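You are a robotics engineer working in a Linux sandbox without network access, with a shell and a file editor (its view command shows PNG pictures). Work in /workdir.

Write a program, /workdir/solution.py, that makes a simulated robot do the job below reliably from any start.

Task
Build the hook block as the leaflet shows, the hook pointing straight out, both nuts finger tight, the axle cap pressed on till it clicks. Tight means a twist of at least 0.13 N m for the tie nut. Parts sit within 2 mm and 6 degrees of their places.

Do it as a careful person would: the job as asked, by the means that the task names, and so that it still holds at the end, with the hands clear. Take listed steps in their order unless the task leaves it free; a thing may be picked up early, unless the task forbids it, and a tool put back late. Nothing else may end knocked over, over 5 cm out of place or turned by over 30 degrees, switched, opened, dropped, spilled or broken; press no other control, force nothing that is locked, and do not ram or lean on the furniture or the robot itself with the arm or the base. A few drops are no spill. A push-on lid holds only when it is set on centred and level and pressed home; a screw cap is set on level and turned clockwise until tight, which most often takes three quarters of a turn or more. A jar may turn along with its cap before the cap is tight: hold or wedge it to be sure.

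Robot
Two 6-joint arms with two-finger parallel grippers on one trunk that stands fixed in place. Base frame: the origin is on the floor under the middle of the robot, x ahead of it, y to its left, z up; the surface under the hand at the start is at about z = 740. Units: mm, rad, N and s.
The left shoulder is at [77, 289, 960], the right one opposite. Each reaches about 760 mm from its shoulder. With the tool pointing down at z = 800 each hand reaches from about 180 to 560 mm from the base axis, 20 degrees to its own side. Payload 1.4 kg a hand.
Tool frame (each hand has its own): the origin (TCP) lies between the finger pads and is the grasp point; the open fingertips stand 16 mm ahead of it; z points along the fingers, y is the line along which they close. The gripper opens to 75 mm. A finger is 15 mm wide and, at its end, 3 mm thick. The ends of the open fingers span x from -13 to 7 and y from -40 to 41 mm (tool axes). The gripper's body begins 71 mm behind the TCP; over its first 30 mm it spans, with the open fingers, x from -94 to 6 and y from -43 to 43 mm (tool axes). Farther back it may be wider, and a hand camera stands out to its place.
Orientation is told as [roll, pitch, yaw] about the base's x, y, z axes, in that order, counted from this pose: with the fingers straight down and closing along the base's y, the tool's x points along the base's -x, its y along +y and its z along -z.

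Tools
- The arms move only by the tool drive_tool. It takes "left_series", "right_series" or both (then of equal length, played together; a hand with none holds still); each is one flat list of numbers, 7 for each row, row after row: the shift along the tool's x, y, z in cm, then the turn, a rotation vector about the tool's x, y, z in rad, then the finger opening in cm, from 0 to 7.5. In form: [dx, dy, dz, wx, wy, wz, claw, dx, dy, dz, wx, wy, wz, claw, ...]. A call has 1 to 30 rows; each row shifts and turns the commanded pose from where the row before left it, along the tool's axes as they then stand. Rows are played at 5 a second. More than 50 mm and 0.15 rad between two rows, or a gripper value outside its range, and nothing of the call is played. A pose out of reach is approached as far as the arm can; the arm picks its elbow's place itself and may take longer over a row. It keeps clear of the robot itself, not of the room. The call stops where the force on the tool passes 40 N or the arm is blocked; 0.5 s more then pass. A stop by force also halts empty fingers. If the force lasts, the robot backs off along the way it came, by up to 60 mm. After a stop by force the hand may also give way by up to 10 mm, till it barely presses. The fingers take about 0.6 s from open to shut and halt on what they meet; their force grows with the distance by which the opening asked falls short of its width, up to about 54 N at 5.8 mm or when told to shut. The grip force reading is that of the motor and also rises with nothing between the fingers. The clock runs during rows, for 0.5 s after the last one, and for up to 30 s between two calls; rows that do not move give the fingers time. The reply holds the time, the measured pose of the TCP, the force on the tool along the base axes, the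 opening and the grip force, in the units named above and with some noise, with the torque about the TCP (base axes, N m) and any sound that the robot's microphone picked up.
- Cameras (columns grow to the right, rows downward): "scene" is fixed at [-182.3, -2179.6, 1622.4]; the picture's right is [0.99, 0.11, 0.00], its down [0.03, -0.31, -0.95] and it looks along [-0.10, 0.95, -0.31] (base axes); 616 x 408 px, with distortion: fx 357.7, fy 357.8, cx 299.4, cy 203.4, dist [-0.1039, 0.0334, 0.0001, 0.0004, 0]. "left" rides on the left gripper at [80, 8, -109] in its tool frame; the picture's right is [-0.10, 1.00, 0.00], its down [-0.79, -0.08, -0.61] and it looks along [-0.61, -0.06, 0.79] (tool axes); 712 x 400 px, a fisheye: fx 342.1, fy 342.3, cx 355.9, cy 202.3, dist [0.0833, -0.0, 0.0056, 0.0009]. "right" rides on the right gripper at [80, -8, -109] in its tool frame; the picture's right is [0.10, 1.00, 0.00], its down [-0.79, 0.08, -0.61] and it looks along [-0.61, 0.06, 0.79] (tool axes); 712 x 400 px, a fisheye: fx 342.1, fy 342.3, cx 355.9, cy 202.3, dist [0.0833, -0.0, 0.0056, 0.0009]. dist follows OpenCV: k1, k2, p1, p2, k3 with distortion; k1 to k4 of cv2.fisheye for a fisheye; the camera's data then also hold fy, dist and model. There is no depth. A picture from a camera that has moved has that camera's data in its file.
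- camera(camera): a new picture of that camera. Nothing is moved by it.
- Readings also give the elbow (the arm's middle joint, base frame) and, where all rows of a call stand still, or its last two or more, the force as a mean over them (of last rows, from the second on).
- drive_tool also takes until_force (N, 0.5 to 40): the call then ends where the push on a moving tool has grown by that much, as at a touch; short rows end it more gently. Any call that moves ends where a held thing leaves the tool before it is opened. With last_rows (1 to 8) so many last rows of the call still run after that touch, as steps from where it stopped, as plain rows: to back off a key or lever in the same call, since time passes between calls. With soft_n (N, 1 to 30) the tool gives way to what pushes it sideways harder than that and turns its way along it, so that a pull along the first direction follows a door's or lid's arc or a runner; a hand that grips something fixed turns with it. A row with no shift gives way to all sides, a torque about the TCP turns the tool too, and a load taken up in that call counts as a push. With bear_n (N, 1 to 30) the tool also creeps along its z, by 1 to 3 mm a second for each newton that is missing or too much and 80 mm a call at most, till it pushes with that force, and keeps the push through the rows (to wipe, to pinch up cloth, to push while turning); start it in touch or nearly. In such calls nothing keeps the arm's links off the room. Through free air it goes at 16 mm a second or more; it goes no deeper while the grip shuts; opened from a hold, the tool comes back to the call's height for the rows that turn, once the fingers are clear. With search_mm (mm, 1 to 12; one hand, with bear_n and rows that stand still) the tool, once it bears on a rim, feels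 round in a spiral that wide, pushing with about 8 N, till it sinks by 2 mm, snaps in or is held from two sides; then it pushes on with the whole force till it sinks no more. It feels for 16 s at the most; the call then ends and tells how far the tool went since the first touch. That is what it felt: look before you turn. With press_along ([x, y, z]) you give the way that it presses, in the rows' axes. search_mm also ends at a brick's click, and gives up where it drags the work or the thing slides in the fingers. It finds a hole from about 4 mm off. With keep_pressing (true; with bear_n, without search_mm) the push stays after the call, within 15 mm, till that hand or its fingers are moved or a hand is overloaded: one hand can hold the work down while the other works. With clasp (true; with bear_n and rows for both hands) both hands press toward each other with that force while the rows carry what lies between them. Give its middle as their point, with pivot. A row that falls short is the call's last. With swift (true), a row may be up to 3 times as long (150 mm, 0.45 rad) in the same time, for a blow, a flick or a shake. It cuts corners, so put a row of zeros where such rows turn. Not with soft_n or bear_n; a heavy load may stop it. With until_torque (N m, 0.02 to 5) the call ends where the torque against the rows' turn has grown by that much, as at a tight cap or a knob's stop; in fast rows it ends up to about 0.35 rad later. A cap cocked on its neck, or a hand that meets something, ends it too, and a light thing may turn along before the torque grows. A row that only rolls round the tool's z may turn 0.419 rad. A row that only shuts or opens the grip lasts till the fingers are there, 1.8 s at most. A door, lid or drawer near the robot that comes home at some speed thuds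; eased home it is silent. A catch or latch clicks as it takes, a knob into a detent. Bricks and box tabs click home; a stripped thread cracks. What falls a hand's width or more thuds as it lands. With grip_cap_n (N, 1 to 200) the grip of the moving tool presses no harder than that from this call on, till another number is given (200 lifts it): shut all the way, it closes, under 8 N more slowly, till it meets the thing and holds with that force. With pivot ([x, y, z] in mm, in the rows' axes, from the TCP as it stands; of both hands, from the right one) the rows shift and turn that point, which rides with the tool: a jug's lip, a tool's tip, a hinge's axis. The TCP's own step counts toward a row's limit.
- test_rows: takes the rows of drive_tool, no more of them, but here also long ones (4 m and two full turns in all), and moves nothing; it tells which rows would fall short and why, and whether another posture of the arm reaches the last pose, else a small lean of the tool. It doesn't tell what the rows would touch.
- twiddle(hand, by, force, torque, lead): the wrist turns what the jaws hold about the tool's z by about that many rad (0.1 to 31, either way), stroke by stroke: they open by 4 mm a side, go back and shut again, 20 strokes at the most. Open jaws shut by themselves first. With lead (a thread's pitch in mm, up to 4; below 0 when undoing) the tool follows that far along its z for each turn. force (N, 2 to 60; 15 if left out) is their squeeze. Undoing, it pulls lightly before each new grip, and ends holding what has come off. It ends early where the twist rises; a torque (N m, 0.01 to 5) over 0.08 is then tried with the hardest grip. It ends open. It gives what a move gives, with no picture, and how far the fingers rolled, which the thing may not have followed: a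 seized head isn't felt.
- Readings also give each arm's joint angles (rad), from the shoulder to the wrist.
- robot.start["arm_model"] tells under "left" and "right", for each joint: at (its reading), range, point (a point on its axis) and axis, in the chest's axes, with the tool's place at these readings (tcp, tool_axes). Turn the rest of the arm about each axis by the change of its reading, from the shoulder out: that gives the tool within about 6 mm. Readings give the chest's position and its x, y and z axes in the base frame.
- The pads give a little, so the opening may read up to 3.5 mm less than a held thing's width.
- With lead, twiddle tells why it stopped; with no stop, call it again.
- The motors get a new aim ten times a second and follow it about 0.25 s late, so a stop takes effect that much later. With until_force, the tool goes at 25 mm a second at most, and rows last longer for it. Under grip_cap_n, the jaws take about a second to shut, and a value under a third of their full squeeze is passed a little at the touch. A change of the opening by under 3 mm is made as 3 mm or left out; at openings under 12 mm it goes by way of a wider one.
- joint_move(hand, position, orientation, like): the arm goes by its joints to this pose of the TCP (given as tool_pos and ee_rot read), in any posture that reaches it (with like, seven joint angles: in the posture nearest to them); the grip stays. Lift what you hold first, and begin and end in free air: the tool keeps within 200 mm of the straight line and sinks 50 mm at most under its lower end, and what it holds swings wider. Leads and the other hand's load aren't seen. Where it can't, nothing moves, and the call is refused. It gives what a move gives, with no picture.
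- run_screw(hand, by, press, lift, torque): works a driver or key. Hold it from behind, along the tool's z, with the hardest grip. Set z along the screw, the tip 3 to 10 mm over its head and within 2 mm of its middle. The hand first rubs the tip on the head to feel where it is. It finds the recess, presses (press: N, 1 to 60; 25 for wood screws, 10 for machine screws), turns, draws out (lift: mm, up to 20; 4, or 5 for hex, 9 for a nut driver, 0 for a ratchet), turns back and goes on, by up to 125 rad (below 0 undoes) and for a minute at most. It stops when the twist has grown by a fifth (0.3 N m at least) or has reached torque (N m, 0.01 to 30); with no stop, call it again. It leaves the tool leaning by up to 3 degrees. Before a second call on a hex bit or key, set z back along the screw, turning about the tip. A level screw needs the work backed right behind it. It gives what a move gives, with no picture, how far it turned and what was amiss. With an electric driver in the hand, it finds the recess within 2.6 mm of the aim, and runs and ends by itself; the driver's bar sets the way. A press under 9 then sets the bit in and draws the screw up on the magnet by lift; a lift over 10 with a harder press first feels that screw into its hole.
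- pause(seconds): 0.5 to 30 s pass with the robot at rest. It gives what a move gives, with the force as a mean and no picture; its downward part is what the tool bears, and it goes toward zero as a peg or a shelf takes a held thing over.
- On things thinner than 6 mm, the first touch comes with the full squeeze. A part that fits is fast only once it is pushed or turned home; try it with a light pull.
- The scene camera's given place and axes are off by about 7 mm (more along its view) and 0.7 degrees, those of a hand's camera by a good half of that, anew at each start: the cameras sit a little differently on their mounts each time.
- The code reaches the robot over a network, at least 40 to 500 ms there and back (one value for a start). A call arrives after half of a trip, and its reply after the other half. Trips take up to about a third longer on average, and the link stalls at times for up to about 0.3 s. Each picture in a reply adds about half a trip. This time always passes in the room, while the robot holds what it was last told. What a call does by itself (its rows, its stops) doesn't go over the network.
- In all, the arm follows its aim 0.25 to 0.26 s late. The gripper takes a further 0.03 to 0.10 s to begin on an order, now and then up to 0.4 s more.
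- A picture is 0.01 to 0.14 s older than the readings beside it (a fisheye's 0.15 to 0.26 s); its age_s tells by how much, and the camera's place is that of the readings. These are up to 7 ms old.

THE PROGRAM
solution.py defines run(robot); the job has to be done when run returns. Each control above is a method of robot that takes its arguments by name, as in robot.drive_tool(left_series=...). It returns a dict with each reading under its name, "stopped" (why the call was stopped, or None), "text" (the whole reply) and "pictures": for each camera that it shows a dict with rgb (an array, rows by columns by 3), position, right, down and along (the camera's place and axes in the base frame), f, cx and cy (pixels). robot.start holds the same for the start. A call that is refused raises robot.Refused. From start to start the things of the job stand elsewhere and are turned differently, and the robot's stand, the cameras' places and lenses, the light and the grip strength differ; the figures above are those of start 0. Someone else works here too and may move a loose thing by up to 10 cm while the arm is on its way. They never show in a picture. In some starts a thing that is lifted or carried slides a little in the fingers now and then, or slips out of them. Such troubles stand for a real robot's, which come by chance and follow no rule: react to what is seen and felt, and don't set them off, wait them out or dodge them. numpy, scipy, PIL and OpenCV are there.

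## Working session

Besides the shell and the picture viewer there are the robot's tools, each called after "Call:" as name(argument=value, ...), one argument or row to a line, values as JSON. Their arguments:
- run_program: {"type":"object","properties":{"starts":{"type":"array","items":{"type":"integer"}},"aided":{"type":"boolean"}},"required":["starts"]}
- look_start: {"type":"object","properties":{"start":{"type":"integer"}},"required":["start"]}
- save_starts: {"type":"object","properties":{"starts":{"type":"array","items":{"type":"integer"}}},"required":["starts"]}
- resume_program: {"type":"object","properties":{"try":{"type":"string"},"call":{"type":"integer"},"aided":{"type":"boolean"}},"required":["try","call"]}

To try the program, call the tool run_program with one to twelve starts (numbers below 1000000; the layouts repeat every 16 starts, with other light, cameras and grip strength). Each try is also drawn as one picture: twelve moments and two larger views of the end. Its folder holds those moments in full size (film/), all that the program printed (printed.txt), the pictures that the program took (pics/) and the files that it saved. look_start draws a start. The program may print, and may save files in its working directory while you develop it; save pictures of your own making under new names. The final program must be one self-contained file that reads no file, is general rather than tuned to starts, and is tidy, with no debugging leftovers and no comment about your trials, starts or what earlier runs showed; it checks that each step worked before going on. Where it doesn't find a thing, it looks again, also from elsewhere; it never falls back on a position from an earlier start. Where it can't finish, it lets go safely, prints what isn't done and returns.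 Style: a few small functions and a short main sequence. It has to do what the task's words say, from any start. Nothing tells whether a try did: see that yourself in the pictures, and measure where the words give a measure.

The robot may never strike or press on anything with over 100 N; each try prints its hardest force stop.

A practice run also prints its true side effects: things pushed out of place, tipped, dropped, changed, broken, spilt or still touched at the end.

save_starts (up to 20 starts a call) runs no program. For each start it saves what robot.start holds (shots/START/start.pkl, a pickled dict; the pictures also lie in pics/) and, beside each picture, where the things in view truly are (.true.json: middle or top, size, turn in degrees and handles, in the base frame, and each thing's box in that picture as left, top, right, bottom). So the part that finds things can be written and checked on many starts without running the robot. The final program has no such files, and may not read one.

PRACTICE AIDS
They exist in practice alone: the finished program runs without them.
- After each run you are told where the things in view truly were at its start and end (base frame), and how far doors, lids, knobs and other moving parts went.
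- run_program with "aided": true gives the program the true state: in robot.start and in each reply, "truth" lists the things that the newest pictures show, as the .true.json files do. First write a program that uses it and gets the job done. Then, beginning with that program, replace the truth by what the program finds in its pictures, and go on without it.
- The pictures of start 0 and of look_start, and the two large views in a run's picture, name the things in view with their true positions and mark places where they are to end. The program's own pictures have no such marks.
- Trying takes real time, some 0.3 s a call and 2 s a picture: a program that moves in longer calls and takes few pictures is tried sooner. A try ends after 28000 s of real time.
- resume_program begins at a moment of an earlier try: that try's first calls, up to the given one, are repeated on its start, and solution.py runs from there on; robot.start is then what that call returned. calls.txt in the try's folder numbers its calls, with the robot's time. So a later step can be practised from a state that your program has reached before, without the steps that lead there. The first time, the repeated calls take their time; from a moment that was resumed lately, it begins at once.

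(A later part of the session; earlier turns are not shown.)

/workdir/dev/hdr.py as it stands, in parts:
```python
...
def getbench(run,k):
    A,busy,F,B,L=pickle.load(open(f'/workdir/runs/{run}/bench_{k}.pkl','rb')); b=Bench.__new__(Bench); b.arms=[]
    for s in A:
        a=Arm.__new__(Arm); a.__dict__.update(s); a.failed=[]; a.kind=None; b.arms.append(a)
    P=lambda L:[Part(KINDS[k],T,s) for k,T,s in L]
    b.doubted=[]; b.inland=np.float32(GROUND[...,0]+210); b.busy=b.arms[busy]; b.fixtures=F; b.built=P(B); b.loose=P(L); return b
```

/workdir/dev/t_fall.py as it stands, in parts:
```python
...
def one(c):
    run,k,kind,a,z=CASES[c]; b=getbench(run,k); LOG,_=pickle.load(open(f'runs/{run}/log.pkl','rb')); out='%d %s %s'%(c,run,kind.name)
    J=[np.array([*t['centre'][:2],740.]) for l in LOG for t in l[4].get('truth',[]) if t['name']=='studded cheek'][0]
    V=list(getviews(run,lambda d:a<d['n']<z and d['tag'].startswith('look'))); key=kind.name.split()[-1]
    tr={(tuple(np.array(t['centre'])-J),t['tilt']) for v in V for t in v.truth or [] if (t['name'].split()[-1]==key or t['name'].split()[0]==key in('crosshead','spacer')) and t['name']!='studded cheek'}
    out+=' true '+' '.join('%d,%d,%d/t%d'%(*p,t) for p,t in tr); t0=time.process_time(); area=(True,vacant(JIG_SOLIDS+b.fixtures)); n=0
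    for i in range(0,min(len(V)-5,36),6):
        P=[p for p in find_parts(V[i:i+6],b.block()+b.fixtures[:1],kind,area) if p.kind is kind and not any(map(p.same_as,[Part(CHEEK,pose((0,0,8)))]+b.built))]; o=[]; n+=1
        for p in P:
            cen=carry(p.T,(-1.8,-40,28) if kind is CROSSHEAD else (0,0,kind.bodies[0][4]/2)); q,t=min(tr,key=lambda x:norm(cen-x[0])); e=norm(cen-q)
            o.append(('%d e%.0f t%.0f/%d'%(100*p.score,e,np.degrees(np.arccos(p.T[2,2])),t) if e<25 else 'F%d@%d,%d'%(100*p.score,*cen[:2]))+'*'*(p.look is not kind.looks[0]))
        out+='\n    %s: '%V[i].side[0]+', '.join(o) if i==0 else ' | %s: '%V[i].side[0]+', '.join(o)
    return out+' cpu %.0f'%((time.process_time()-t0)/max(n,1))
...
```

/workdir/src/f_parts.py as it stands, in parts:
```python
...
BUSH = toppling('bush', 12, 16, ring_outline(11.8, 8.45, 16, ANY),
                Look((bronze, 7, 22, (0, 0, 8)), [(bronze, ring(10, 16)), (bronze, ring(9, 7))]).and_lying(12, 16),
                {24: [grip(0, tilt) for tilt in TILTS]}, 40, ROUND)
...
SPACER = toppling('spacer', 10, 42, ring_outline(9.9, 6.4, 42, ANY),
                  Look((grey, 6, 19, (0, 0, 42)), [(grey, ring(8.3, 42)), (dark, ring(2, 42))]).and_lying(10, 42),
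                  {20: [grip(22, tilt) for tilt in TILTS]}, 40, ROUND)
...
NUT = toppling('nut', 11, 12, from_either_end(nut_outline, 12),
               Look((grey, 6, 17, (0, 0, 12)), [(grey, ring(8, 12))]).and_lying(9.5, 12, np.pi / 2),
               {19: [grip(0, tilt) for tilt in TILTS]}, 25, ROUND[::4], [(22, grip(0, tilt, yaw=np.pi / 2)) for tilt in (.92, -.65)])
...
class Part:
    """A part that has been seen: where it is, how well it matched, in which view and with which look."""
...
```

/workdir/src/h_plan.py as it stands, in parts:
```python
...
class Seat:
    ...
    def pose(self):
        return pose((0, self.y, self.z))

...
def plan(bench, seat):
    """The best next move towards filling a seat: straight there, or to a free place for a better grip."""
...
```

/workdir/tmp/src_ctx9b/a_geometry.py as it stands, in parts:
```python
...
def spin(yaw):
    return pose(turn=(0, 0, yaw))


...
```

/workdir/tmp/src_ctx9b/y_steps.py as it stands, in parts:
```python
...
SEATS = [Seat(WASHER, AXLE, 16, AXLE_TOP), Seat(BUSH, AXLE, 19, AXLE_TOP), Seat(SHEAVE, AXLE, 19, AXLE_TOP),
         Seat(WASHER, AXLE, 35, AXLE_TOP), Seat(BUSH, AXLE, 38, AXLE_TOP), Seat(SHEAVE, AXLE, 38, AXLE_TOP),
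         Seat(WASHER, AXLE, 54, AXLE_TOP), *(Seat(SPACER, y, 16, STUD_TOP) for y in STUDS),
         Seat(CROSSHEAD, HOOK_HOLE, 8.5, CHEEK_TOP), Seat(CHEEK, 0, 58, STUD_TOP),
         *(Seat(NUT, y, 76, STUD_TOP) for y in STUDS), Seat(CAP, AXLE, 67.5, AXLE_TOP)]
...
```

```bash
cd /workdir && cat dev/hdr.py dev/devlib.py dev/x7.py dev/inject.py dev/notight.py dev/mk.sh dev/summ.sh dev/cases.txt; cat dev/t_det.py dev/t_plan.py
```

```text
import sys,pickle,glob,time; sys.path.insert(0,'/workdir/dev')
for f in sorted(glob.glob('/workdir/src/[a-y]_*.py')): exec(compile(open(f).read(),f,'exec'))
from util import load,pics,sheet,camR
from base import ori
np.set_printoptions(linewidth=200,suppress=True,precision=2)
DEG=np.array([57.3,57.3,57.3,1,1,1])
def draw(view,items,crop=None,k=3,gamma=.8):
    """items: list of (T,outline or shape,colour)"""
    im=(255*(view.rgb.clip(0,255)/255)**gamma).astype('u1'); pts=[]
    for T,o,col in items:
        if callable(o): o=o(carry(inv(T),view.T[:3,3]))
        pts.append((view.project(carry(T,o[:,:3])),col))
    if crop is None: x0,y0,x1,y1=0,0,712,400
    elif np.isscalar(crop):
        m=(pts[0][0].min(0)+pts[0][0].max(0))/2; x0=int(np.clip(m[0]-crop,0,712-2*crop));y0=int(np.clip(m[1]-crop,0,400-2*crop));x1=x0+2*crop;y1=y0+2*crop
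    else: x0,y0,x1,y1=crop
    im=cv2.resize(im[y0:y1,x0:x1],None,fx=k,fy=k,interpolation=cv2.INTER_CUBIC)
    for uv,col in pts:
        for u,v in uv:
            if abs(u)<2000 and abs(v)<2000: cv2.circle(im,(int(((u-x0+.5)*k-.5)*16),int(((v-y0+.5)*k-.5)*16)),14,col,-1,cv2.LINE_AA,4)
    return im
def getlog(run):
    LOG,VS=pickle.load(open(f'/workdir/runs/{run}/log.pkl','rb')); out=[]
    hue_of={s:np.median([wood_colour(dict(rgb=cv2.imdecode(d['picture']['rgb'],1))) for d in [d for d in VS if d['side']==s][:9]] or [np.ones(3)],axis=0) for s in('left','right')}
    for d in VS:
        p=dict(d['picture']); p['rgb']=cv2.imdecode(p['rgb'],1)
        class A: mount=d['mount']; hue=hue_of[d['side']]
        v=Arm.view(A,p,d['T']@inv(d['mount']),d['width']); v.__dict__.update({k:d[k] for k in d if k not in('picture','T')}); v.picture=p; out.append(v)
    return LOG,out
def getviews(run,filt):
    LOG,VS=pickle.load(open(f'/workdir/runs/{run}/log.pkl','rb'))
    hue_of={s:np.median([wood_colour(dict(rgb=cv2.imdecode(d['picture']['rgb'],1))) for d in [d for d in VS if d['side']==s][:9]] or [np.ones(3)],axis=0) for s in('left','right')}
    for d in VS:
        if not filt(d): continue
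        p=dict(d['picture']); p['rgb']=cv2.imdecode(p['rgb'],1)
        class A: mount=d['mount']; hue=hue_of[d['side']]
        v=Arm.view(A,p,d['T']@inv(d['mount']),d['width']); v.__dict__.update({k:d[k] for k in d if k not in('picture','T')}); yield v
def getbench(run,k):
    A,busy,F,B,L=pickle.load(open(f'/workdir/runs/{run}/bench_{k}.pkl','rb')); b=Bench.__new__(Bench); b.arms=[]
    for s in A:
        a=Arm.__new__(Arm); a.__dict__.update(s); a.failed=[]; a.kind=None; b.arms.append(a)
    P=lambda L:[Part(KINDS[k],T,s) for k,T,s in L]
    b.doubted=[]; b.inland=np.float32(GROUND[...,0]+210); b.busy=b.arms[busy]; b.fixtures=F; b.built=P(B); b.loose=P(L); return b
# ---- dev only
import sys, pickle, os, time, traceback, base64
np.set_printoptions(linewidth=200,suppress=True,precision=2)
DEG=np.array([57.3,57.3,57.3,1,1,1])
LOG=[]
class Spy:
    def __init__(s,robot): s.r=robot; s.start=robot.start; s.Refused=robot.Refused; s.n=0; s.truth=robot.start.get('truth'); s.npic=0
    def __getattr__(s,name):
        f=getattr(s.r,name)
        def call(**kw):
            rep=f(**kw); s.n+=1
            if 'truth' in rep: s.truth=rep['truth']
            if name=='camera': s.npic+=1
            if any('leant' in k for k in rep): tr('EVENT #%d'%s.n,[k for k in rep if 'leant' in k])
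            if rep.get('heard') or 'left the tool' in str(rep.get('stopped')): tr('EVENT #%d'%s.n,rep.get('heard'),str(rep.get('stopped'))[:70])
            LOG.append(('call',s.n,name,kw,{k:v for k,v in rep.items() if k!='pictures'}))
            return rep
        return call
_view=Arm.view
class Rec: pass
def _v(self,picture,tool,width):
    v=_view(self,picture,tool,width); r=v.rec=Rec(); r.picture=dict(picture,rgb=cv2.imencode('.png',picture['rgb'])[1])
    r.side=self.side; r.tool=tool; r.width=width; r.n=self.robot.n; r.truth=self.robot.truth; r.mount=self.mount; r.T0=v.T0=v.T.copy(); r.T=v.T; r.item=None; r.tag=sys._getframe(2).f_code.co_name+' '+STEP[0]
    VIEWS.append(r); return v
VIEWS=[]; Arm.view=_v
def dump(): pickle.dump((LOG,[r.__dict__ for r in VIEWS]),open('log.pkl','wb'))
def arm_state(a): return {k:v for k,v in a.__dict__.items() if k not in('robot','reply','kind')}
def true_of(robot,name,J):
    return [np.array(t['centre'])-J for t in robot.truth if t['name']==name]
def st(a,tag):
    r=a.reply; h=a.side
    print(tag,'tip',carry(a.tool(),(0,0,16)),'F',r[h+'_ft_force'],'M',r[h+'_wrist_torque'],'w',a.width,'g',r[h+'_finger_force'],(r['stopped'] or '')[28:90],r['time'],'#',a.robot.n)
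def restore(robot,fn):
    arms=[]
    for s in pickle.load(open(fn,'rb')):
        a=Arm.__new__(Arm); a.__dict__.update(s); a.robot=robot; a.reply=robot.start
        if a.side+'_tool_pos' in robot.start: a.take(robot.start)
        arms.append(a)
    return arms

STEP=['']; TR=open('trace.txt','w')
def tr(*a): print(*a,file=TR,flush=True)
def st(a,tag):
    r=a.reply; h=a.side
    tr(' ',tag,'#%d'%a.robot.n,'tip',carry(a.tool(),(0,0,16)).round(1),'load',a.load()[:3,3].round(1),'F',r[h+'_ft_force'],'w',a.width,(r['stopped'] or '')[28:90],r.get('heard',''))
def save(b,k):
    P=lambda L:[(KINDS.index(p.kind),p.T,p.score) for p in L]
    pickle.dump(([arm_state(a) for a in b.arms],b.arms.index(b.busy),b.fixtures,P(b.built),P(b.loose)),open(f'bench_{k}.pkl','wb')); tr('CHECKPOINT',k,'call',b.busy.robot.n)
def load_bench(robot,run,k):
    A,busy,F,B,L=pickle.load(open(f'/workdir/runs/{run}/bench_{k}.pkl','rb')); b=Bench.__new__(Bench); b.arms=[]
    for s in A:
        a=Arm.__new__(Arm); a.failed=[]; a.clicked=False; a.kind=None; a.hue=np.array([180.,150,113]); a.__dict__.update(s); a.robot=robot; a.reply=robot.start; b.arms.append(a)
        if a.side+'_tool_pos' in robot.start: a.take(robot.start)
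    P=lambda L:[Part(KINDS[k],T,s) for k,T,s in L]
    b.doubted=[]; b.inland=np.float32(GROUND[...,0]+210); b.busy=b.arms[busy]; b.fixtures=F; b.built=P(B); b.loose=P(L); return b
def wrap(owner,name,after):
    f=owner[name] if isinstance(owner,dict) else getattr(owner,name)
    def g(*a,**k):
        r=f(*a,**k); after(r,*a,**k); return r
    if isinstance(owner,dict): owner[name]=g
    else: setattr(owner,name,g)
G=globals(); JIG=[None]
def truths(robot,kind):
    for t in robot.truth or []:
        if t['name']=='studded cheek': JIG[0]=np.array([*t['centre'][:2],740.])
    if JIG[0] is None or not robot.truth: return []
    key=kind.name.split()[-1]
    return [(np.array(t['centre'])-JIG[0],t['tilt'],t['yaw']) for t in robot.truth if (t['name'].split()[-1]==key or t['name'].split()[0]==key in('crosshead','spacer')) and t['name']!='studded cheek']
def nearest_truth(robot,kind,T):
    c=carry(T,(-1.8,-40,28) if kind is CROSSHEAD else (0,0,kind.bodies[0][4]/2)); L=truths(robot,kind)
    if not L: return ''
    p,tilt,yaw=min(L,key=lambda t:norm(t[0]-c)); return 'true-est %s tilt %d/%.0f'%((p-c).round(1),tilt,np.degrees(np.arccos(T[2,2].clip(-1,1))))
for name in('shift','press','jaws','stir'): wrap(Arm,name,lambda r,a,*x,name=name,**k:st(a,name+str(np.round(x[0],1))))
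wrap(Arm,'learn',lambda r,a,v,*x:setattr(v.rec,'T',v.T) or STEP[0] and setattr(a,'last','jig %.2f %s'%(r,gap(v.T0,v.T)[3:].round(1))))
wrap(G,'plan',lambda m,b,s:tr(' plan',m.arm.side,'%.1f'%m.cost,'at',m.part.T[:3,3].round(),'tilts %.2f %.2f'%(np.arccos(-(m.part.T@m.reach)[2,2].clip(-1,1)),np.arccos(-(m.goal@m.part.kind.grips[m.grip])[2,2].clip(-1,1))),'goal',m.goal[:3,3].round(),'seats' if m.seats else 'RELAY'))
wrap(G,'locate',lambda r,b,a,p,s:(setattr(VIEWS[-1],'item',(KINDS.index(p.kind),p.T)),tr('  locate #%d'%a.robot.n,'' if r else 'UNSEEN',p.T[:3,3].round(1),nearest_truth(a.robot,p.kind,p.T))))
def _watched(ok,b,a,*x):
    T=a.load(); VIEWS[-1].item=(KINDS.index(a.kind),T); VIEWS[-1].tag=sys._getframe(2).f_code.co_name+' '+STEP[0]; slid=a.taken is not a.__dict__.get('was'); a.was=a.taken
    tr('  watch #%d'%a.robot.n,a.__dict__.pop('last',''),'at',T[:3,3].round(1),'lean',(T[:2,2]*57.3).round(1),'moved',(gap(a.first,a.held)*DEG).round().astype(int),'SLID' if slid else '','' if ok else 'UNSEEN',nearest_truth(a.robot,a.kind,T))
wrap(G,'watch',_watched)
def _took(r,b,m):
    a=m.arm; a.was=a.first=a.taken; v=VIEWS[-1]; T=v.tool@a.held; v.item=(KINDS.index(a.kind),T); v.grip=a.grip; v.held=a.held
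    tr('  took #%d %.2f'%(v.n,a.match),'off',(gap(inv(a.grip),a.held)*DEG).round(1),'w',a.width,nearest_truth(a.robot,a.kind,T))
wrap(G,'take',_took)
wrap(G,'inspect',lambda p,b,s:(setattr(VIEWS[-1],'item',(KINDS.index(p.kind),p.T)),tr('  inspect #%d %.2f'%(b.busy.robot.n,p.score),(p.T[:3,3]-s.pose()[:3,3]).round(1),'lean',(p.T[:2,2]*57.3).round(1),'yaw %.1f'%(rotvec(p.T)[2]*57.3),nearest_truth(b.busy.robot,p.kind,s.pose()))) if p else tr('  inspect NONE'))
wrap(G,'straddle',lambda r,b,a,n,reach,lead:tr('  straddle #%d'%a.robot.n,'short',(r*DEG).round(1),'miss',(gap(a.tool(),n.T@reach)*DEG).round(1),a.__dict__.pop('last',''),a.reply['time']))
wrap(G,'twist',lambda r,a,n,ang,pace:(setattr(VIEWS[-1],'item',(6,n.T@spin(r))),tr('  twist #%d %.2f/%.2f z %.1f'%(a.robot.n,r,ang,n.T[2,3]),a.side,'tilt %.2f'%np.arccos(-a.tool()[2,2].clip(-1,1)),'q6 %.2f'%a.q[5],a.reply[a.side+'_ft_force'],a.width,'STOP' if a.reply['stopped'] else '',nearest_truth(a.robot,NUT,n.T))))
wrap(Bench,'notice',lambda r,b,V,lost=None:STEP[0] and tr('  notice',len(V),[(*p.T[:3,3].round().tolist(),round(float(p.score),2),nearest_truth(b.busy.robot,p.kind,p.T)) for p in b.loose if p.kind.name==STEP[0]]))
def _ti(self,*a): Exception.__init__(self,*a); tr('TROUBLE',*a)
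Trouble.__init__=_ti
def run(robot):
    robot=Spy(robot)
    try:
        if RESUME: b=load_bench(robot,*RESUME); robot.n=int(open(f'/workdir/runs/{RESUME[0]}/trace.txt').read().split(f'CHECKPOINT {RESUME[1]} call ')[1].split()[0])
        else: b=Bench(robot); b.survey(); tr('LOOSE',[(p.kind.name,*p.T[:3,3].round().tolist(),round(float(p.score),2)) for p in b.loose])
        save(b,len(b.built))
        for k,seat in list(enumerate(SEATS))[len(b.built):]:
            STEP[0]=seat.kind.name; tr('STEP',k,seat.kind.name,rss())
            build(b,seat); save(b,k+1)
        STEP[0]='crosshead'; tr('STEP 14 hook'); straighten(b,SEATS[9]); print('DONE')
    except Exception as e: print('FAILED',repr(e)); tr(traceback.format_exc()[-600:])
    try: withdraw(b)
    except Exception: traceback.print_exc()
    tr('cpu',time.process_time(),rss()); dump()
# dev: drops parts on purpose
INJ=dict(left=None,rng=None,bench=None)
ODDS={'washer':.25,'bush':.4,'sheave':.35,'spacer':.5,'crosshead':.6,'drilled cheek':.6,'nut':.5,'axle cap':.7}
def scene(robot):
    return [(t['name'],tuple(t['centre']),t['tilt'],t['yaw']) for t in robot.camera(camera='scene')['truth']]
_build=build
def build(bench,seat):
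    r=bench.busy.robot
    if INJ['rng'] is None: INJ['rng']=np.random.default_rng([int(abs(x)*10) for x in r.start['left_tool_pos']]+[SEED])
    INJ['left']=int(INJ['rng'].integers(8,55)) if INJ['rng'].random()<ODDS[seat.kind.name] else None
    try: _build(bench,seat)
    except Trouble as e:
        print('FAILED',seat.kind.name,e); tr('EVENT GAVE UP'); INJ['left']=None; INJ['fails']=INJ.get('fails',0)+1
        if INJ['fails']>1 or seat.kind in (WASHER,BUSH,SHEAVE) and seat.z<50: raise
        withdraw(bench); bench.built.append(Part(seat.kind,seat.pose()))
_drive=Arm.drive
def _d(self,goals,pace=32,rest=2,**options):
    if INJ['left'] is None or self.kind is None or not self.holds() or options or not len(goals): return _drive(self,goals,pace,rest,**options)
    real=self.robot; key=self.side+'_series'; arm=self
    class R:
        def __getattr__(s,n): return getattr(real,n)
        def drive_tool(s,**kw):
            rows=np.reshape(kw[key],(-1,7)).copy()
            if INJ['left'] is None or INJ['left']>=len(rows):
                if INJ['left'] is not None: INJ['left']-=len(rows)
                return real.drive_tool(**kw)
            k=INJ['left']; INJ['left']=None; before=scene(real); rows=rows[:k+2]; rows[k:,6]=min(7.5,arm.span/10+.8)
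            rep=real.drive_tool(**{key:rows.ravel().tolist()}); rep=dict(real.drive_tool(**{key:[0.]*21}),stopped='the held thing left the tool (injected)')
            arm.take(rep); real.pause(seconds=2); after=scene(real); truths(real,arm.kind); J=JIG[0] if JIG[0] is not None else 0
            new=[t for t in after if not any(t[0]==u[0] and norm(np.subtract(t[1],u[1]))<3 for u in before)]
            tr('EVENT DROP',arm.kind.name,'from',arm.load()[:3,3].round().astype(int).tolist(),'->',[(t[0].split()[-1],*(np.array(t[1])-J).round().astype(int).tolist(),'t%d'%t[2]) for t in new])
            return rep
    self.robot=R()
    try: return _drive(self,goals,pace,rest,**options)
    finally: self.robot=real
Arm.drive=_d
SEED=1
def tighten(bench,nut): pass
#!/bin/sh
# mk.sh "dev/xN.py more.py" [run step]
cd /workdir; cat src/[a-y]_*.py dev/devlib.py $1 > solution.py
if [ -n "$2" ]; then echo "RESUME=('$2',$3)" >> solution.py; grep "CHECKPOINT $3 " runs/$2/trace.txt; else echo "RESUME=None" >> solution.py; fi
python3 -m py_compile solution.py
#!/bin/sh
# summ.sh NNN : one compact line per step
cd /workdir; for r in runs/$1_start*; do echo "== $r"; python3 - $r <<'P'
import sys,re
out=''
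for l in open(sys.argv[1]+'/trace.txt'):
    w=l.split()
    if not w: continue
    if w[0]=='STEP': out+=' | %s%s:'%(w[1],(w[2] if w[2]not in('drilled','axle') else w[3])[:3])
    elif w[0]=='plan': out+=' '+w[1][0].upper()+str(round(float(w[2])))+('' if w[-1]=='seats' else '-relay')
    elif w[0]=='inspect': out+=' i'+('NONE' if w[1]=='NONE' else w[2][1:]+'(%.0f)'%float(re.search(r'\[(.*?)\]',l)[1].split()[2]))
    elif w[0]=='TROUBLE': out+=' !!'+' '.join(w[1:])+'!!'
    elif w[0]=='EVENT': out+=' <'+re.sub(r"[', ]+",' ',' '.join(w[1:])).replace('None stopped in ','')[:110 if 'DROP' in l else 22]+'>'
    elif w[0]=='twist': out+='*' if 'STOP' in l else '.'
    elif w[0]=='notice': out+=' n'+w[1]
    elif w[0]=='cpu': out+=' '+l.strip()
    elif 'Error' in l: out+=' '+l.strip()
    elif w[0]=='watch': out+='s'*('SLID' in l)+'u'*('UNSEEN' in l)
    elif w[0].startswith('stir'): out+='@'
print(out)
P
done
exec(open('/workdir/dev/hdr.py').read()); exec(open('dev/data.py').read())
NAME={k:k.name.split()[-1] for k in KINDS}
from multiprocessing import Pool
def one(s):
    V,T,J=dataset(s); t0=time.process_time(); out=[]
    L=find_leaflet(V); P=find_parts(V,JIG_SOLIDS+L); R=find_rests(V,JIG_SOLIDS+L+[x for p in P for x in p.solids()])
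    for k in KINDS:
        S=[p for p in P if p.kind is k]; tr=[t for t in T if t['name']==NAME[k]]
        cen=lambda p:carry(p.T,(-1.8,-40,28) if k is CROSSHEAD else (0,0,k.bodies[0][4]/2)); o=NAME[k][:2]+':'
        for t in tr:
            near=[p for p in S if norm((cen(p)-t['at'])[:2])<14]
            if not near: o+=' MISS'+str(t['at']); continue
            p=near[0]; S.remove(p); e=cen(p)-t['at']; tilt=np.degrees(np.arccos(p.T[2,2]))
            o+=' %d'%(100*p.score)+(' e%s'%e.round() if norm(e)>4 else '')+(' t%d/%d'%(tilt,t['tilt']) if abs(tilt-t['tilt'])>5 else '')
        o+=''.join(' F%d@%d,%d'%(100*p.score,*p.T[:2,3]) for p in S); out.append(o)
    t=([t for t in T if t['name']=='leaflet']+[dict(yaw=-90,at=np.zeros(3))])[0]; yaw=np.radians(t['yaw']+90); f=t['at']-spin(yaw)[:3,0]*96.5
    out.append('\n     leaf '+(str((inv(pose(f*(1,1,0))@spin(yaw))@L[0][0]@pose((-60,0,0)))[:2,3].round())+' %.0fdeg w%d'%(np.degrees(np.arctan2(-L[0][0][0,1],L[0][0][1,1])-yaw),L[0][2]) if L else 'MISS'))
    out.append('rests '+' '.join('(%d,%d %dx%d)'%(*r[0][:2,3],2*r[2],2*r[1]) for r in R)+' true '+' '.join('(%d,%d %d)'%(*t['at'][:2],t['size'][0]) for t in T if 'rest' in t['name'] and 'cheek' not in t['name']))
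    return '%d '%s+' '.join(out)+' cpu %.0f'%(time.process_time()-t0)
cv2.setNumThreads(1)
for o in Pool(2).imap(one,eval(sys.argv[1])): print(o,flush=True)
exec(open('/workdir/dev/hdr.py').read()); exec(open('dev/data.py').read())
import os
NAME={k:k.name.split()[-1] for k in KINDS}
from multiprocessing import Pool
def bench_of(s):
    b=Bench.__new__(Bench); b.arms=[]
    for st in pickle.load(open(f'/workdir/runs/{rundir(s)}/arms.pkl','rb')):
        a=Arm.__new__(Arm); a.__dict__.update(st); a.range=a.range+(.1,-.1); a.failed=[]; a.kind=None; b.arms.append(a)
    b.busy=b.arms[1]; b.built=[]; b.loose=[]; b.doubted=[]; fn=f'tmp/bench{s}.pkl'
    if not os.path.exists(fn):
        V,T,J=dataset(s); b.fixtures=find_leaflet(V); b.notice(V); b.fixtures+=find_rests(V,b.solids())
        pickle.dump((b.fixtures,[(KINDS.index(p.kind),p.T,p.score) for p in b.loose]),open(fn,'wb'))
    b.fixtures,L=pickle.load(open(fn,'rb')); b.loose=[Part(KINDS[k],T,sc) for k,T,sc in L]
    b.inland=np.float32(GROUND[...,0]+210); b.fixtures += [(raised(part.T, -part.T[2, 3]), 16, 75, 2, 13) for part in b.loose if part.kind is CHEEK]
    return b
def one(s):
    b=bench_of(s); out='%d J%s '%(s,inv(b.arms[0].base)[:2,3].round()); t0=time.process_time()
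    tl=lambda T:np.arccos(-T[2,2])
    for seat in SEATS:
        out+=NAME[seat.kind][:2]+':'
        if not any(p.kind is seat.kind for p in b.loose): out+='NONE '; continue
        for i in range(4):
            try: m=plan(b,seat)
            except Trouble:
                p=[p for p in b.loose if p.kind is seat.kind]; out+='INF%s'%[carry(inv(b.arms[0].base),q.T[:3,3]).round().astype(int).tolist() for q in p]; b.loose.remove(p[0]); break
            b.busy=m.arm
            out+='%s%.0f'%(m.arm.side[0].upper(),m.cost)+('(%.0f,%.0f)'%(10*tl(m.part.T@m.reach),10*tl(m.goal@m.part.kind.grips[m.grip])) if m.cost>10 else '')
            b.loose.remove(m.part)
            if m.seats: break
            b.loose.append(Part(m.part.kind,m.goal,1)); out+='>'
        b.built.append(Part(seat.kind,seat.pose())); out+=' '
        if seat.kind is NUT:
            try: a,r,ang=plan_stroke(b,b.built[-1]); out+='[%s%.0f,%.0f]'%(a.side[0].upper(),ang*57.3,10*tl(r))
            except Trouble: out+='[INF]'
    return out+'cpu %.0f'%(time.process_time()-t0)
cv2.setNumThreads(1)
if __name__=='__main__':
    for o in Pool(2).imap(one,eval(sys.argv[1])): print(o,flush=True)
```

```bash
cd /workdir && sed -i "s/startswith('look')/startswith('search')/" dev/t_fall.py && time python3 dev/t_fall.py 2>&1 | tail -40
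```

```text
0 036_start38 spacer true 0,-31,37/t0 -96,230,10/t90
    r: 35 e2 t90/90* | l: 54 e0 t90/90* | l: 48 e0 t90/90* | r: 48 e4 t90/90*, F41@68,546*, F33@31,-113* | r:  | l: 50 e0 t90/90* cpu 7
1 041_start50 spacer true 0,-30,37/t0 -143,59,10/t90 cpu 0
2 041_start51 spacer true 82,-75,10/t90 175,-17,21/t0 1,-30,37/t0
    r: 67 e1 t0/0, 35 e2 t90/90* | l: 46 e1 t90/90*, 40 e2 t0/0 | r: 36 e1 t90/90* | l: 46 e1 t90/90* | l:  | r: F51@-71,293, 44 e1 t90/90* cpu 8
3 041_start62 spacer true -92,52,10/t90 0,-30,37/t0 cpu 0
4 041_start61 nut true -171,-18,6/t0 -158,91,10/t90
    r: 67 e6 t0/0, 47 e7 t90/90* cpu 7
5 041_start61 nut true 0,-30,82/t0 -158,91,10/t90
    l: 59 e2 t90/90* | r: 49 e7 t90/90* | r: 56 e2 t90/90* | l: 52 e1 t90/90* | l: 48 e1 t90/90* | r: 55 e6 t90/90* cpu 5
6 041_start55 crosshead true -49,-138,23/t117
    r: 35 e4 t61/117* | l:  | l:  | r:  | r:  | l:  cpu 5
7 041_start57 drilled cheek true 155,-186,13/t159
    r: 40 e1 t20/159* | l: 34 e5 t20/159* | l:  | r: 36 e1 t21/159* | r: 38 e1 t20/159* | l:  cpu 2
8 041_start61 drilled cheek true 83,-314,12/t18
    r: 63 e3 t22/18* cpu 4
9 041_start61 drilled cheek true 74,-318,7/t7 cpu 0
10 041_start55 sheave true 0,24,27/t180 31,167,18/t14
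    l: 53 e2 t14/14* | r: 35 e11 t0/14 | l: 54 e2 t15/14* | r: 56 e6 t14/14* | r: 53 e5 t12/14* cpu 8
11 041_start53 sheave true -24,192,8/t0 16,220,22/t12 17,220,24/t0
    l: 58 e2 t0/0 | r: 62 e3 t0/0, 46 e5 t11/12* | l: 56 e2 t0/0 | r: 65 e2 t0/0, 47 e8 t1/12* cpu 12
12 041_start61 crosshead true -77,-262,27/t88
    r: 43 e5 t88/88* | l: 41 e5 t89/88* | l:  | r: 49 e1 t88/88* cpu 4
real	2m25.738s
user	4m42.639s
sys	0m1.538s
```

```bash
cd /workdir && time python3 dev/t_det.py "range(1,17)" > tmp/det_after2.txt 2>&1; grep -v leaf tmp/det_after2.txt | cut -c1-200; echo; grep -v leaf tmp/det_after.txt | cut -c1-200
```

```text
1 wa: 80 79 79 bu: 67 59 sh: 76 76 sp: 71 71 cr: 55 ch: 77 F53@0,0 F36@109,-216 nu: 69 73 ca: 74 
2 wa: 80 78 80 bu: 62 51 sh: 73 75 sp: 69 71 cr: 60 ch: 66 F42@-1,0 nu: 70 74 ca: 70 
3 wa: 81 81 71 bu: 60 63 sh: 73 77 sp: 66 67 cr: 65 ch: 69 F46@-2,0 nu: 67 70 ca: 64 
4 wa: 79 80 79 bu: 56 56 sh: 77 78 sp: MISS[188.  82.  21.] 74 cr: 54 ch: 75 F50@-1,0 F39@87,-281 nu: 69 72 ca: 75 
5 wa: 80 75 80 bu: MISS[-154.  165.    8.] 64 sh: 79 80 sp: 71 75 cr: 62 ch: 79 F50@-1,0 nu: 65 66 ca: 70 
6 wa: 80 80 79 bu: 57 55 sh: 80 75 sp: 71 70 cr: 66 ch: 69 F43@-1,0 nu: 70 77 ca: 66 
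7 wa: 78 79 78 bu: 58 66 sh: 75 76 sp: 68 72 cr: 62 ch: 77 F52@-1,0 F41@121,-281 nu: 72 66 ca: 72 
8 wa: 79 79 78 bu: 60 60 sh: 78 78 sp: 75 69 cr: 66 ch: 74 F49@-2,1 F36@102,-286 nu: 73 68 ca: 75 
9 wa: 79 79 80 bu: 53 53 sh: 77 77 sp: 71 77 cr: 44 ch: 67 F49@-1,1 nu: 74 73 ca: 71 F33@83,180 
10 wa: 80 77 75 bu: 59 64 sh: 75 68 sp: 76 74 cr: 49 ch: 73 F51@-1,0 F49@71,-248 nu: 72 67 ca: 69 
11 wa: 79 77 79 bu: 58 52 sh: 70 75 sp: 74 73 cr: 67 ch: 77 F45@105,-228 F42@-2,1 nu: 65 68 ca: 73 
12 wa: 78 e[ 6.  3. -1.] 77 80 bu: 67 59 sh: 74 78 sp: 74 70 cr: 62 ch: 74 F44@-2,0 nu: 68 76 ca: 74 
13 wa: 79 74 78 bu: 47 51 sh: 65 77 sp: 69 66 cr: 63 ch: 65 F47@-2,0 nu: 59 67 ca: 65 
14 wa: 79 80 79 bu: 66 45 sh: 75 70 sp: 73 77 cr: 64 ch: 79 F45@-2,0 F36@129,-182 nu: 73 74 ca: 72 
15 wa: 79 80 79 bu: 54 67 sh: 77 77 sp: 73 76 cr: 46 ch: 56 nu: 72 71 ca: 69 
16 wa: 79 80 74 bu: 52 58 sh: 75 67 sp: 76 76 cr: 61 ch: 70 F45@-1,1 nu: 72 70 ca: 70 

1 wa: 80 79 80 bu: 67 59 sh: 76 76 sp: 72 71 cr: 55 ch: 77 F53@0,0 F36@109,-216 nu: 70 71 ca: 74 
2 wa: 80 78 80 bu: 62 51 sh: 73 75 sp: 69 71 F37@39,76 cr: 60 ch: 66 F42@-1,0 nu: 70 74 ca: 70 
3 wa: 81 81 71 F33@238,-71 bu: 60 63 sh: 73 77 sp: 66 67 cr: 65 ch: 69 F46@-2,0 nu: 67 67 ca: 64 
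4 wa: 79 80 79 bu: 56 56 sh: 77 78 sp: MISS[188.  82.  21.] 74 cr: 54 ch: 75 F50@-2,0 F39@87,-281 nu: 69 72 ca: 75 
5 wa: 80 75 80 bu: MISS[-154.  165.    8.] 64 sh: 79 80 sp: 71 75 cr: 62 ch: 79 F49@-1,0 nu: 64 68 ca: 70 
6 wa: 80 80 79 bu: 57 55 sh: 80 75 sp: 71 70 cr: 68 ch: 69 F43@-1,0 nu: 69 72 ca: 66 
7 wa: 78 79 77 bu: 58 66 sh: 75 76 sp: 68 72 cr: 62 ch: 77 F52@-1,0 F41@121,-281 nu: 73 64 ca: 72 
8 wa: 79 79 78 F41@-37,228 bu: 60 60 sh: 78 78 sp: 75 69 cr: 66 ch: 74 F49@-2,1 F35@102,-286 nu: 73 69 F36@-31,239 ca: 75 
9 wa: 79 79 80 bu: 53 53 sh: 77 77 sp: 71 77 F35@40,33 cr: 44 ch: 67 F48@-1,1 nu: 74 72 ca: 71 F33@83,180 
10 wa: 80 77 75 bu: 59 64 sh: 75 68 sp: 76 74 cr: 49 ch: 73 F51@-1,0 F49@71,-248 nu: 71 67 ca: 69 
11 wa: 79 77 79 bu: 58 52 sh: 70 75 sp: 74 73 cr: 67 ch: 77 F45@105,-228 F41@-2,1 nu: 63 68 ca: 73 
12 wa: 78 e[ 5.  3. -1.] 77 80 bu: 67 59 sh: 74 78 sp: 74 70 cr: 62 ch: 75 F44@-2,0 nu: 68 76 ca: 74 
13 wa: 78 74 78 bu: 47 50 sh: 65 77 sp: 69 66 cr: 63 ch: 65 F46@-2,0 nu: 58 69 ca: 65 
14 wa: 79 80 78 bu: 66 45 sh: 75 71 sp: 73 77 cr: 64 ch: 79 F45@-2,0 F36@129,-182 nu: 71 70 ca: 72 
15 wa: 79 80 79 bu: 54 67 sh: 77 76 sp: 73 76 cr: 46 ch: 56 nu: 70 72 ca: 69 
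16 wa: 79 80 72 bu: 53 58 sh: 75 67 sp: 76 76 cr: 61 ch: 69 F45@-1,1 nu: 72 69 ca: 70 
real	2m35.287s
user	4m56.691s
sys	0m1.449s
```

```bash
cd /workdir && time python3 dev/t_plan.py "range(1,17)" 2>&1 | cut -c1-260
```

```text
1 J[381. -44.] wa:L8 bu:L6 sh:L6 wa:L5 bu:R8 sh:L6 wa:L5 sp:L4 sp:R5 cr:R5 ch:R4 nu:L6 [R180,0]nu:R9 [R180,2]ca:R5 cpu 33
2 J[ 407. -124.] wa:L6 bu:R6 sh:R6 wa:R7 bu:R6 sh:L7 wa:L7 sp:R5 sp:R5 cr:R2 ch:R13(4,4)>R4 nu:R5 [R180,0]nu:R6 [R180,2]ca:R5 cpu 38
3 J[519. -72.] wa:L6 bu:R7 sh:R7 wa:L7 bu:R7 sh:L7 wa:L7 sp:R6 sp:R9 cr:R4 ch:R17(3,0)>R6 nu:R6 [R180,2]nu:R7 [R120,9]ca:R7 cpu 31
4 J[465. -58.] wa:R6 bu:R5 sh:L7 wa:L6 bu:L7 sh:L7 wa:L7 sp:R5 sp:NONE cr:R24(1,1)>R14(8,8)>R4 ch:R5 nu:R5 [R180,2]nu:R6 [R120,9]ca:R8 cpu 44
5 J[416. -47.] wa:R5 bu:R6 sh:L6 wa:R4 bu:NONE sh:L5 wa:L6 sp:R6 sp:L6 cr:R12(3,2)>R3 ch:R4 nu:R5 [R180,2]nu:R7 [L180,2]ca:R6 cpu 36
6 J[364. -72.] wa:L4 bu:L5 sh:L6 wa:L5 bu:L7 sh:L6 wa:L5 sp:R5 sp:L5 cr:R4 ch:R4 nu:R5 [R180,0]nu:R6 [R180,2]ca:R7 cpu 32
7 J[415. -51.] wa:L5 bu:L6 sh:L6 wa:L5 bu:L6 sh:L5 wa:L6 sp:R6 sp:R6 cr:R4 ch:R4 nu:R5 [R180,2]nu:R5 [L180,2]ca:R6 cpu 30
8 J[459. -70.] wa:L6 bu:R7 sh:L7 wa:L6 bu:L12(9,9) sh:L6 wa:L7 sp:R6 sp:L8 cr:R5 ch:R6 nu:R5 [R180,2]nu:R6 [R120,9]ca:R6 cpu 27
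9 J[ 414. -147.] wa:R5 bu:R4 sh:R7 wa:L6 bu:R6 sh:L7 wa:L6 sp:R5 sp:R5 cr:R4 ch:R4 nu:R5 [R180,0]nu:R5 [R180,2]ca:R5 cpu 30
10 J[357. -88.] wa:L5 bu:L5 sh:L6 wa:L5 bu:L6 sh:L5 wa:R7 sp:L5 sp:L6 cr:R4 ch:R4 nu:R5 [R180,0]nu:R9 [R180,2]ca:R6 cpu 31
11 J[ 427. -119.] wa:R6 bu:R5 sh:R6 wa:R5 bu:L7 sh:L6 wa:R5 sp:R5 sp:L8 cr:R4 ch:R5 nu:R5 [R180,0]nu:R5 [R180,2]ca:R5 cpu 30
12 J[389. -79.] wa:R3 bu:R6 sh:R6 wa:R5 bu:L9 sh:L5 wa:L6 sp:R4 sp:R6 cr:R3 ch:R5 nu:R5 [R180,2]nu:R5 [R180,2]ca:R7 cpu 29
13 J[450. -58.] wa:L6 bu:L6 sh:L6 wa:L5 bu:L6 sh:L5 wa:R7 sp:L6 sp:L5 cr:R4 ch:R16(2,0)>R6 nu:R6 [R120,9]nu:L6 [L180,2]ca:L7 cpu 32
14 J[463. -81.] wa:L7 bu:R6 sh:R6 wa:L6 bu:L8 sh:L6 wa:R8 sp:R5 sp:R6 cr:R4 ch:R14(1,0)>R5 nu:R5 [R180,2]nu:R6 [R120,9]ca:R6 cpu 32
15 J[ 379. -180.] wa:L6 bu:R5 sh:R6 wa:R3 bu:R7 sh:L7 wa:L6 sp:R5 sp:R6 cr:R4 ch:R4 nu:R5 [R180,0]nu:R7 [R180,0]ca:R7 cpu 29
16 J[ 415. -119.] wa:L5 bu:R6 sh:R6 wa:L7 bu:L7 sh:L6 wa:L6 sp:R5 sp:R6 cr:R4 ch:R7 nu:R5 [R180,0]nu:R5 [R180,2]ca:R5 cpu 28
real	4m23.592s
user	8m27.459s
sys	0m5.201s
```

```bash
cd /workdir && cat > dev/t_fplan.py <<'E'
exec(open('/workdir/dev/hdr.py').read())
from multiprocessing import Pool
CASES=[('041_start50',8,SPACER,(-143,59)),('041_start51',7,SPACER,(82,-75)),('041_start62',8,SPACER,(-92,52)),('036_start38',7,SPACER,(-96,230)),('041_start61',11,NUT,(-158,91)),('041_start61',11,NUT,(90,40)),('041_start61',4,BUSH,(-100,0)),('041_start55',4,BUSH,(100,-100))]
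def one(a):
    c,yaw=a; run,k,kind,xy=CASES[c]; b=getbench(run,k); out='%d yaw %.1f %s: '%(c,yaw,kind.name); t0=time.process_time()
    b.loose=[p for p in b.loose if p.kind is not kind]; b.loose.append(Part(kind,pose((*xy,0))@spin(yaw)@kind.looks[1].ways[0],.5)); tl=lambda T:np.arccos(-T[2,2].clip(-1,1))
    for i in range(6):
        try: m=plan(b,SEATS[k])
        except Trouble: out+='INF'; break
        b.busy=m.arm; out+='%s%.0f(g%d w%d %.0f,%.0f)'%(m.arm.side[0].upper(),m.cost,m.grip,kind.widths[m.grip],10*tl(m.part.T@m.reach),10*tl(m.goal@kind.grips[m.grip]))
        b.loose.remove(m.part)
        if m.seats: break
        b.loose.append(Part(kind,m.goal,1)); out+='>%d,%d%s '%(*m.goal[:2,3],'U' if m.goal[2,2]>.9 else 'L')
    return out+' cpu %.0f'%(time.process_time()-t0)
cv2.setNumThreads(1)
if __name__=='__main__':
    for o in Pool(2).imap(one,[(c,y) for c in (eval(sys.argv[1]) if len(sys.argv)>1 else range(len(CASES))) for y in (0,.8,1.57,2.4)]): print(o,flush=True)
E
time python3 dev/t_fplan.py
```

```text
0 yaw 0.0 spacer: R21(g12 w20 0,0)>-130,121L L8(g5 w20 7,9) cpu 28
0 yaw 0.8 spacer: R20(g12 w20 0,0)>-130,121L L8(g5 w20 7,9) cpu 28
0 yaw 1.6 spacer: R10(g5 w20 7,9) cpu 2
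0 yaw 2.4 spacer: R20(g12 w20 0,0)>-130,121L L8(g5 w20 7,9) cpu 27
1 yaw 0.0 spacer: R10(g8 w20 9,6) cpu 2
1 yaw 0.8 spacer: R23(g10 w20 4,4)>-109,1L R8(g5 w20 7,9) cpu 27
1 yaw 1.6 spacer: R19(g5 w20 7,9) cpu 25
1 yaw 2.4 spacer: R24(g14 w42 7,1)>-170,38L R8(g5 w20 7,9) cpu 27
2 yaw 0.0 spacer: R21(g16 w42 0,0)>-130,81L L8(g5 w20 7,9) cpu 28
2 yaw 0.8 spacer: R10(g8 w20 9,6) cpu 2
2 yaw 1.6 spacer: L9(g8 w20 9,6) cpu 2
2 yaw 2.4 spacer: L10(g8 w20 9,6) cpu 2
3 yaw 0.0 spacer: L9(g5 w20 7,9) cpu 2
3 yaw 0.8 spacer: L8(g5 w20 7,9) cpu 2
3 yaw 1.6 spacer: R10(g8 w20 9,6) cpu 2
3 yaw 2.4 spacer: R10(g5 w20 7,9) cpu 3
4 yaw 0.0 nut: L29(g14 w22 0,0)>-123,174L L22(g9 w22 7,9)>-120,-20U R6(g2 w19 4,4) cpu 36
4 yaw 0.8 nut: L22(g9 w22 7,9)>-120,20U R6(g2 w19 4,4) cpu 19
4 yaw 1.6 nut: R23(g10 w22 9,6)>-160,20U R6(g2 w19 4,4) cpu 18
4 yaw 2.4 nut: L29(g14 w22 0,0)>-123,174L L22(g9 w22 7,9)>-120,-20U R6(g2 w19 4,4) cpu 35
5 yaw 0.0 nut: L30(g17 w12 8,3)>-160,146L L22(g9 w22 7,9)>-120,60U R6(g2 w19 4,4) cpu 33
5 yaw 0.8 nut: L31(g16 w12 4,4)>-77,185L L22(g9 w22 7,9)>-120,-20U R6(g2 w19 4,4) cpu 32
5 yaw 1.6 nut: L22(g9 w22 7,9)>-120,-20U R6(g2 w19 4,4) cpu 16
5 yaw 2.4 nut: INF cpu 0
6 yaw 0.0 bush: L15(g8 w24 9,6) cpu 2
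6 yaw 0.8 bush: R11(g8 w24 9,6) cpu 2
6 yaw 1.6 bush: R9(g8 w24 9,6) cpu 2
6 yaw 2.4 bush: L21(g16 w16 0,0)>-76,186L L8(g5 w24 7,9) cpu 25
7 yaw 0.0 bush: R23(g10 w24 4,4)>-40,132L L9(g5 w24 7,9) cpu 26
7 yaw 0.8 bush: R24(g10 w24 4,4)>-40,132L L9(g5 w24 7,9) cpu 26
7 yaw 1.6 bush: R9(g5 w24 7,9) cpu 2
7 yaw 2.4 bush: R24(g16 w16 3,3)>-80,-52L R10(g5 w24 7,9) cpu 26
real	4m22.992s
user	8m15.356s
sys	0m13.309s
```

```bash
cd /workdir && cat dev/t_at.py dev/show.py dev/step.sh; sh dev/step.sh 041_start61 10 'plan|locate|TROUBLE|took|EVENT' 170 | head -30; sh dev/step.sh 040_start33 4 'plan|locate|TROUBLE|took|EVENT|notice' 170 | head; sh dev/step.sh 041_start51 9 'plan|locate|TROUBLE|took|EVENT|notice' 170 | head -20
```

```text
# t_at.py "[(run,a,b,at,halfwidth_mm),...]" : crops round a true place from the nearest views
exec(open('/workdir/dev/hdr.py').read())
ims=[];lab=[]
for run,a,b,at,w in eval(sys.argv[1]):
    at=np.array(at,float); V=[v for v in getviews(run,lambda d:a<d['n']<b) if v.shows(at[None],JIG_SOLIDS[2:5])[0]]
    V=sorted(V,key=lambda v:norm(v.T[:3,3]-at)); V=V[::max(1,len(V)//8)][:6]
    for v in V:
        u=v.project(at).round().astype(int); c=int(np.clip(342*w/norm(v.T[:3,3]-at),20,190))
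        im=cv2.copyMakeBorder(v.rgb,c,c,c,c,0)[u[1]:u[1]+2*c,u[0]:u[0]+2*c]
        ims.append(cv2.resize(im,(260,260),interpolation=cv2.INTER_CUBIC)); lab.append('%s %d d%d'%(run[-2:],v.n,norm(v.T[:3,3]-at)))
    while len(ims)%6: ims.append(np.zeros((260,260,3),'u1')); lab.append('')
sheet(ims,'tmp/a.png',6,labels=lab)
# show.py 'run,run' 'filter on t,n' [slice] [crop]
exec(open('/workdir/dev/hdr.py').read())
W=[]
for r in sys.argv[1].split(','):
    W+=[(r,v) for v in getviews(r,lambda d:eval(sys.argv[2],dict(t=d['tag'],n=d['n'],d=d,s=int(r.split('start')[1]))))]
if len(sys.argv)>3: W=eval('W['+sys.argv[3]+']')
c=int(sys.argv[4]) if len(sys.argv)>4 else 66; ims=[]
for r,v in W:
    it=getattr(v,'item',None)
    ims.append(draw(v,[(it[1],KINDS[it[0]].outline,(255,0,255))][:1 if len(sys.argv)<6 else 1],crop=c,k=396/2/c) if it and c else draw(v,[],crop=(156,0,556,400),k=.99))
sheet(ims,'tmp/a.png',4,labels=[f'{r[-2:]} {v.n} {v.tag}' for r,v in W])
#!/bin/sh
# step.sh RUN STEP [pattern]
awk -v k=$2 '/^STEP/{on=($2==k)} on' /workdir/runs/$1/trace.txt | grep -E "${3:-.}" | sed -E 's/ +/ /g; s/\[ /[/g; s/ \]/]/g' | cut -c1-${4:-170}
 plan right 15.8 at [124. -307. 16.] tilts 0.15 0.00 goal [-120. -300. 0.] RELAY
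 locate #601 [114.8 -311.2 21.5] true-est [10.2 4.2 -5.5] tilt 0/0
 locate #603 [117.2 -311.4 21.2] true-est [7.9 4.4 -5.2] tilt 0/1
 took #610 0.53 off [-0.9 -0.5 -0.2 -1.8 0.4 -2.] w 53.8 true-est [-0.4 5.2 17.5] tilt 2/8
EVENT DROP drilled cheek from [104, -307, 146] -> [('cheek', 83, -314, 12, 't18')]
TROUBLE the arm was stopped on its way
 plan right 14.7 at [78. -314. 16.] tilts 0.40 0.40 goal [-120. 140. 0.] RELAY
 locate #637 [75.5 -311.9 15.] true-est [7.5 -2.1 -7.] tilt 18/1
 locate #639 [75.1 -311.2 14.9] true-est [7.9 -2.7 -6.9] tilt 18/1
TROUBLE the fingers missed the drilled cheek
TROUBLE the drilled cheek is out of reach
EVENT GAVE UP
 plan right 8.5 at [-171. 80. -0.] tilts 0.50 0.50 goal [0. 24. 46.] seats
 locate #185 UNSEEN [-171.1 79.6 -0.] true-est [0.1 -0.6 0.] tilt 0/0
TROUBLE the bush is no longer in its place
 notice 6 [('bush', -170.0, 80.0, -0.0, 0.53)]
 plan left 9.1 at [-170. 80. -0.] tilts 0.50 0.50 goal [0. 24. 67.] seats
 locate #201 [-170.8 79.7 -0.5] true-est [-0.1 -0.8 0.5] tilt 0/0
 locate #203 [-171.8 78.7 -1.3] true-est [0.9 0.2 1.3] tilt 0/1
 took #211 0.38 off [0.1 -0.7 0.1 -1.4 -0.1 -0.8] w 22.7 true-est [1.9 -1.2 26.5] tilt 1/1
 plan right 4.0 at [-126. -452. 2.] tilts 0.25 0.00 goal [0. -69. 8.] seats
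 locate #672 [-126.7 -451.5 3.] true-est [0.1 0.9 -1.4] tilt 14/14
 locate #674 [-126.7 -451.3 3.3] true-est [0.3 0.6 -1.5] tilt 14/15
 took #681 0.69 off [0.1 -0.4 0.3 -0.1 -0. 0.4] w 31.9 true-est [-2.3 4.7 22.3] tilt 13/14
EVENT #684 thud None
EVENT DROP crosshead from [-114, -378, 119] -> [('hook', -17, -336, 21, 't90'), ('rest', 15, -207, 8, 't0'), ('cheek', 0, 0, 46, 't0')]
TROUBLE the arm was stopped on its way
 notice 6 [('crosshead', -66.0, -332.0, 17.0, 0.62)]
 plan right 24.4 at [-66. -332. 17.] tilts 0.10 0.15 goal [-160. -152. 18.] RELAY
 locate #708 [-66. -332.7 19.] true-est [0.3 0.2 0.5] tilt 90/90
 locate #711 [-65.7 -331.6 19.3] true-est [-0. -0.9 0.3] tilt 90/90
 took #717 0.63 off [-0.5 0. -0.4 -0.2 -0.2 0.4] w 43.7 true-est [-2.9 -3. 21.4] tilt 90/90
 plan right 16.6 at [-160. -152. 18.] tilts 0.78 0.83 goal [-163. -26. 1.] RELAY
 locate #725 UNSEEN [-160. -152. 18.] true-est [0.2 -3. -1.2] tilt 90/90
TROUBLE the crosshead is no longer in its place
 notice 6 [('crosshead', -161.0, -154.0, 18.0, 0.49)]
 plan right 21.3 at [-161. -154. 18.] tilts 0.77 0.83 goal [-123. 94. 1.] RELAY
 locate #740 [-160. -154.8 18.2] true-est [0.6 0.5 0.2] tilt 90/89
 locate #742 [-160.3 -154.6 18.2] true-est [0.9 0.3 0.2] tilt 90/89
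 took #747 0.71 off [-0. -0.4 0.2 0.5 -0. -1.5] w 43.7 true-est [-5.2 -2.9 22.1] tilt 88/89
```

```bash
cd /workdir && python3 dev/show.py '041_start61,040_start33,041_start51' '(s==61 and n in (601,603,637,639)) or (s==33 and n in (185,201)) or (s==51 and n in (725,740))' ':' 140
```

```text
(no output)
```

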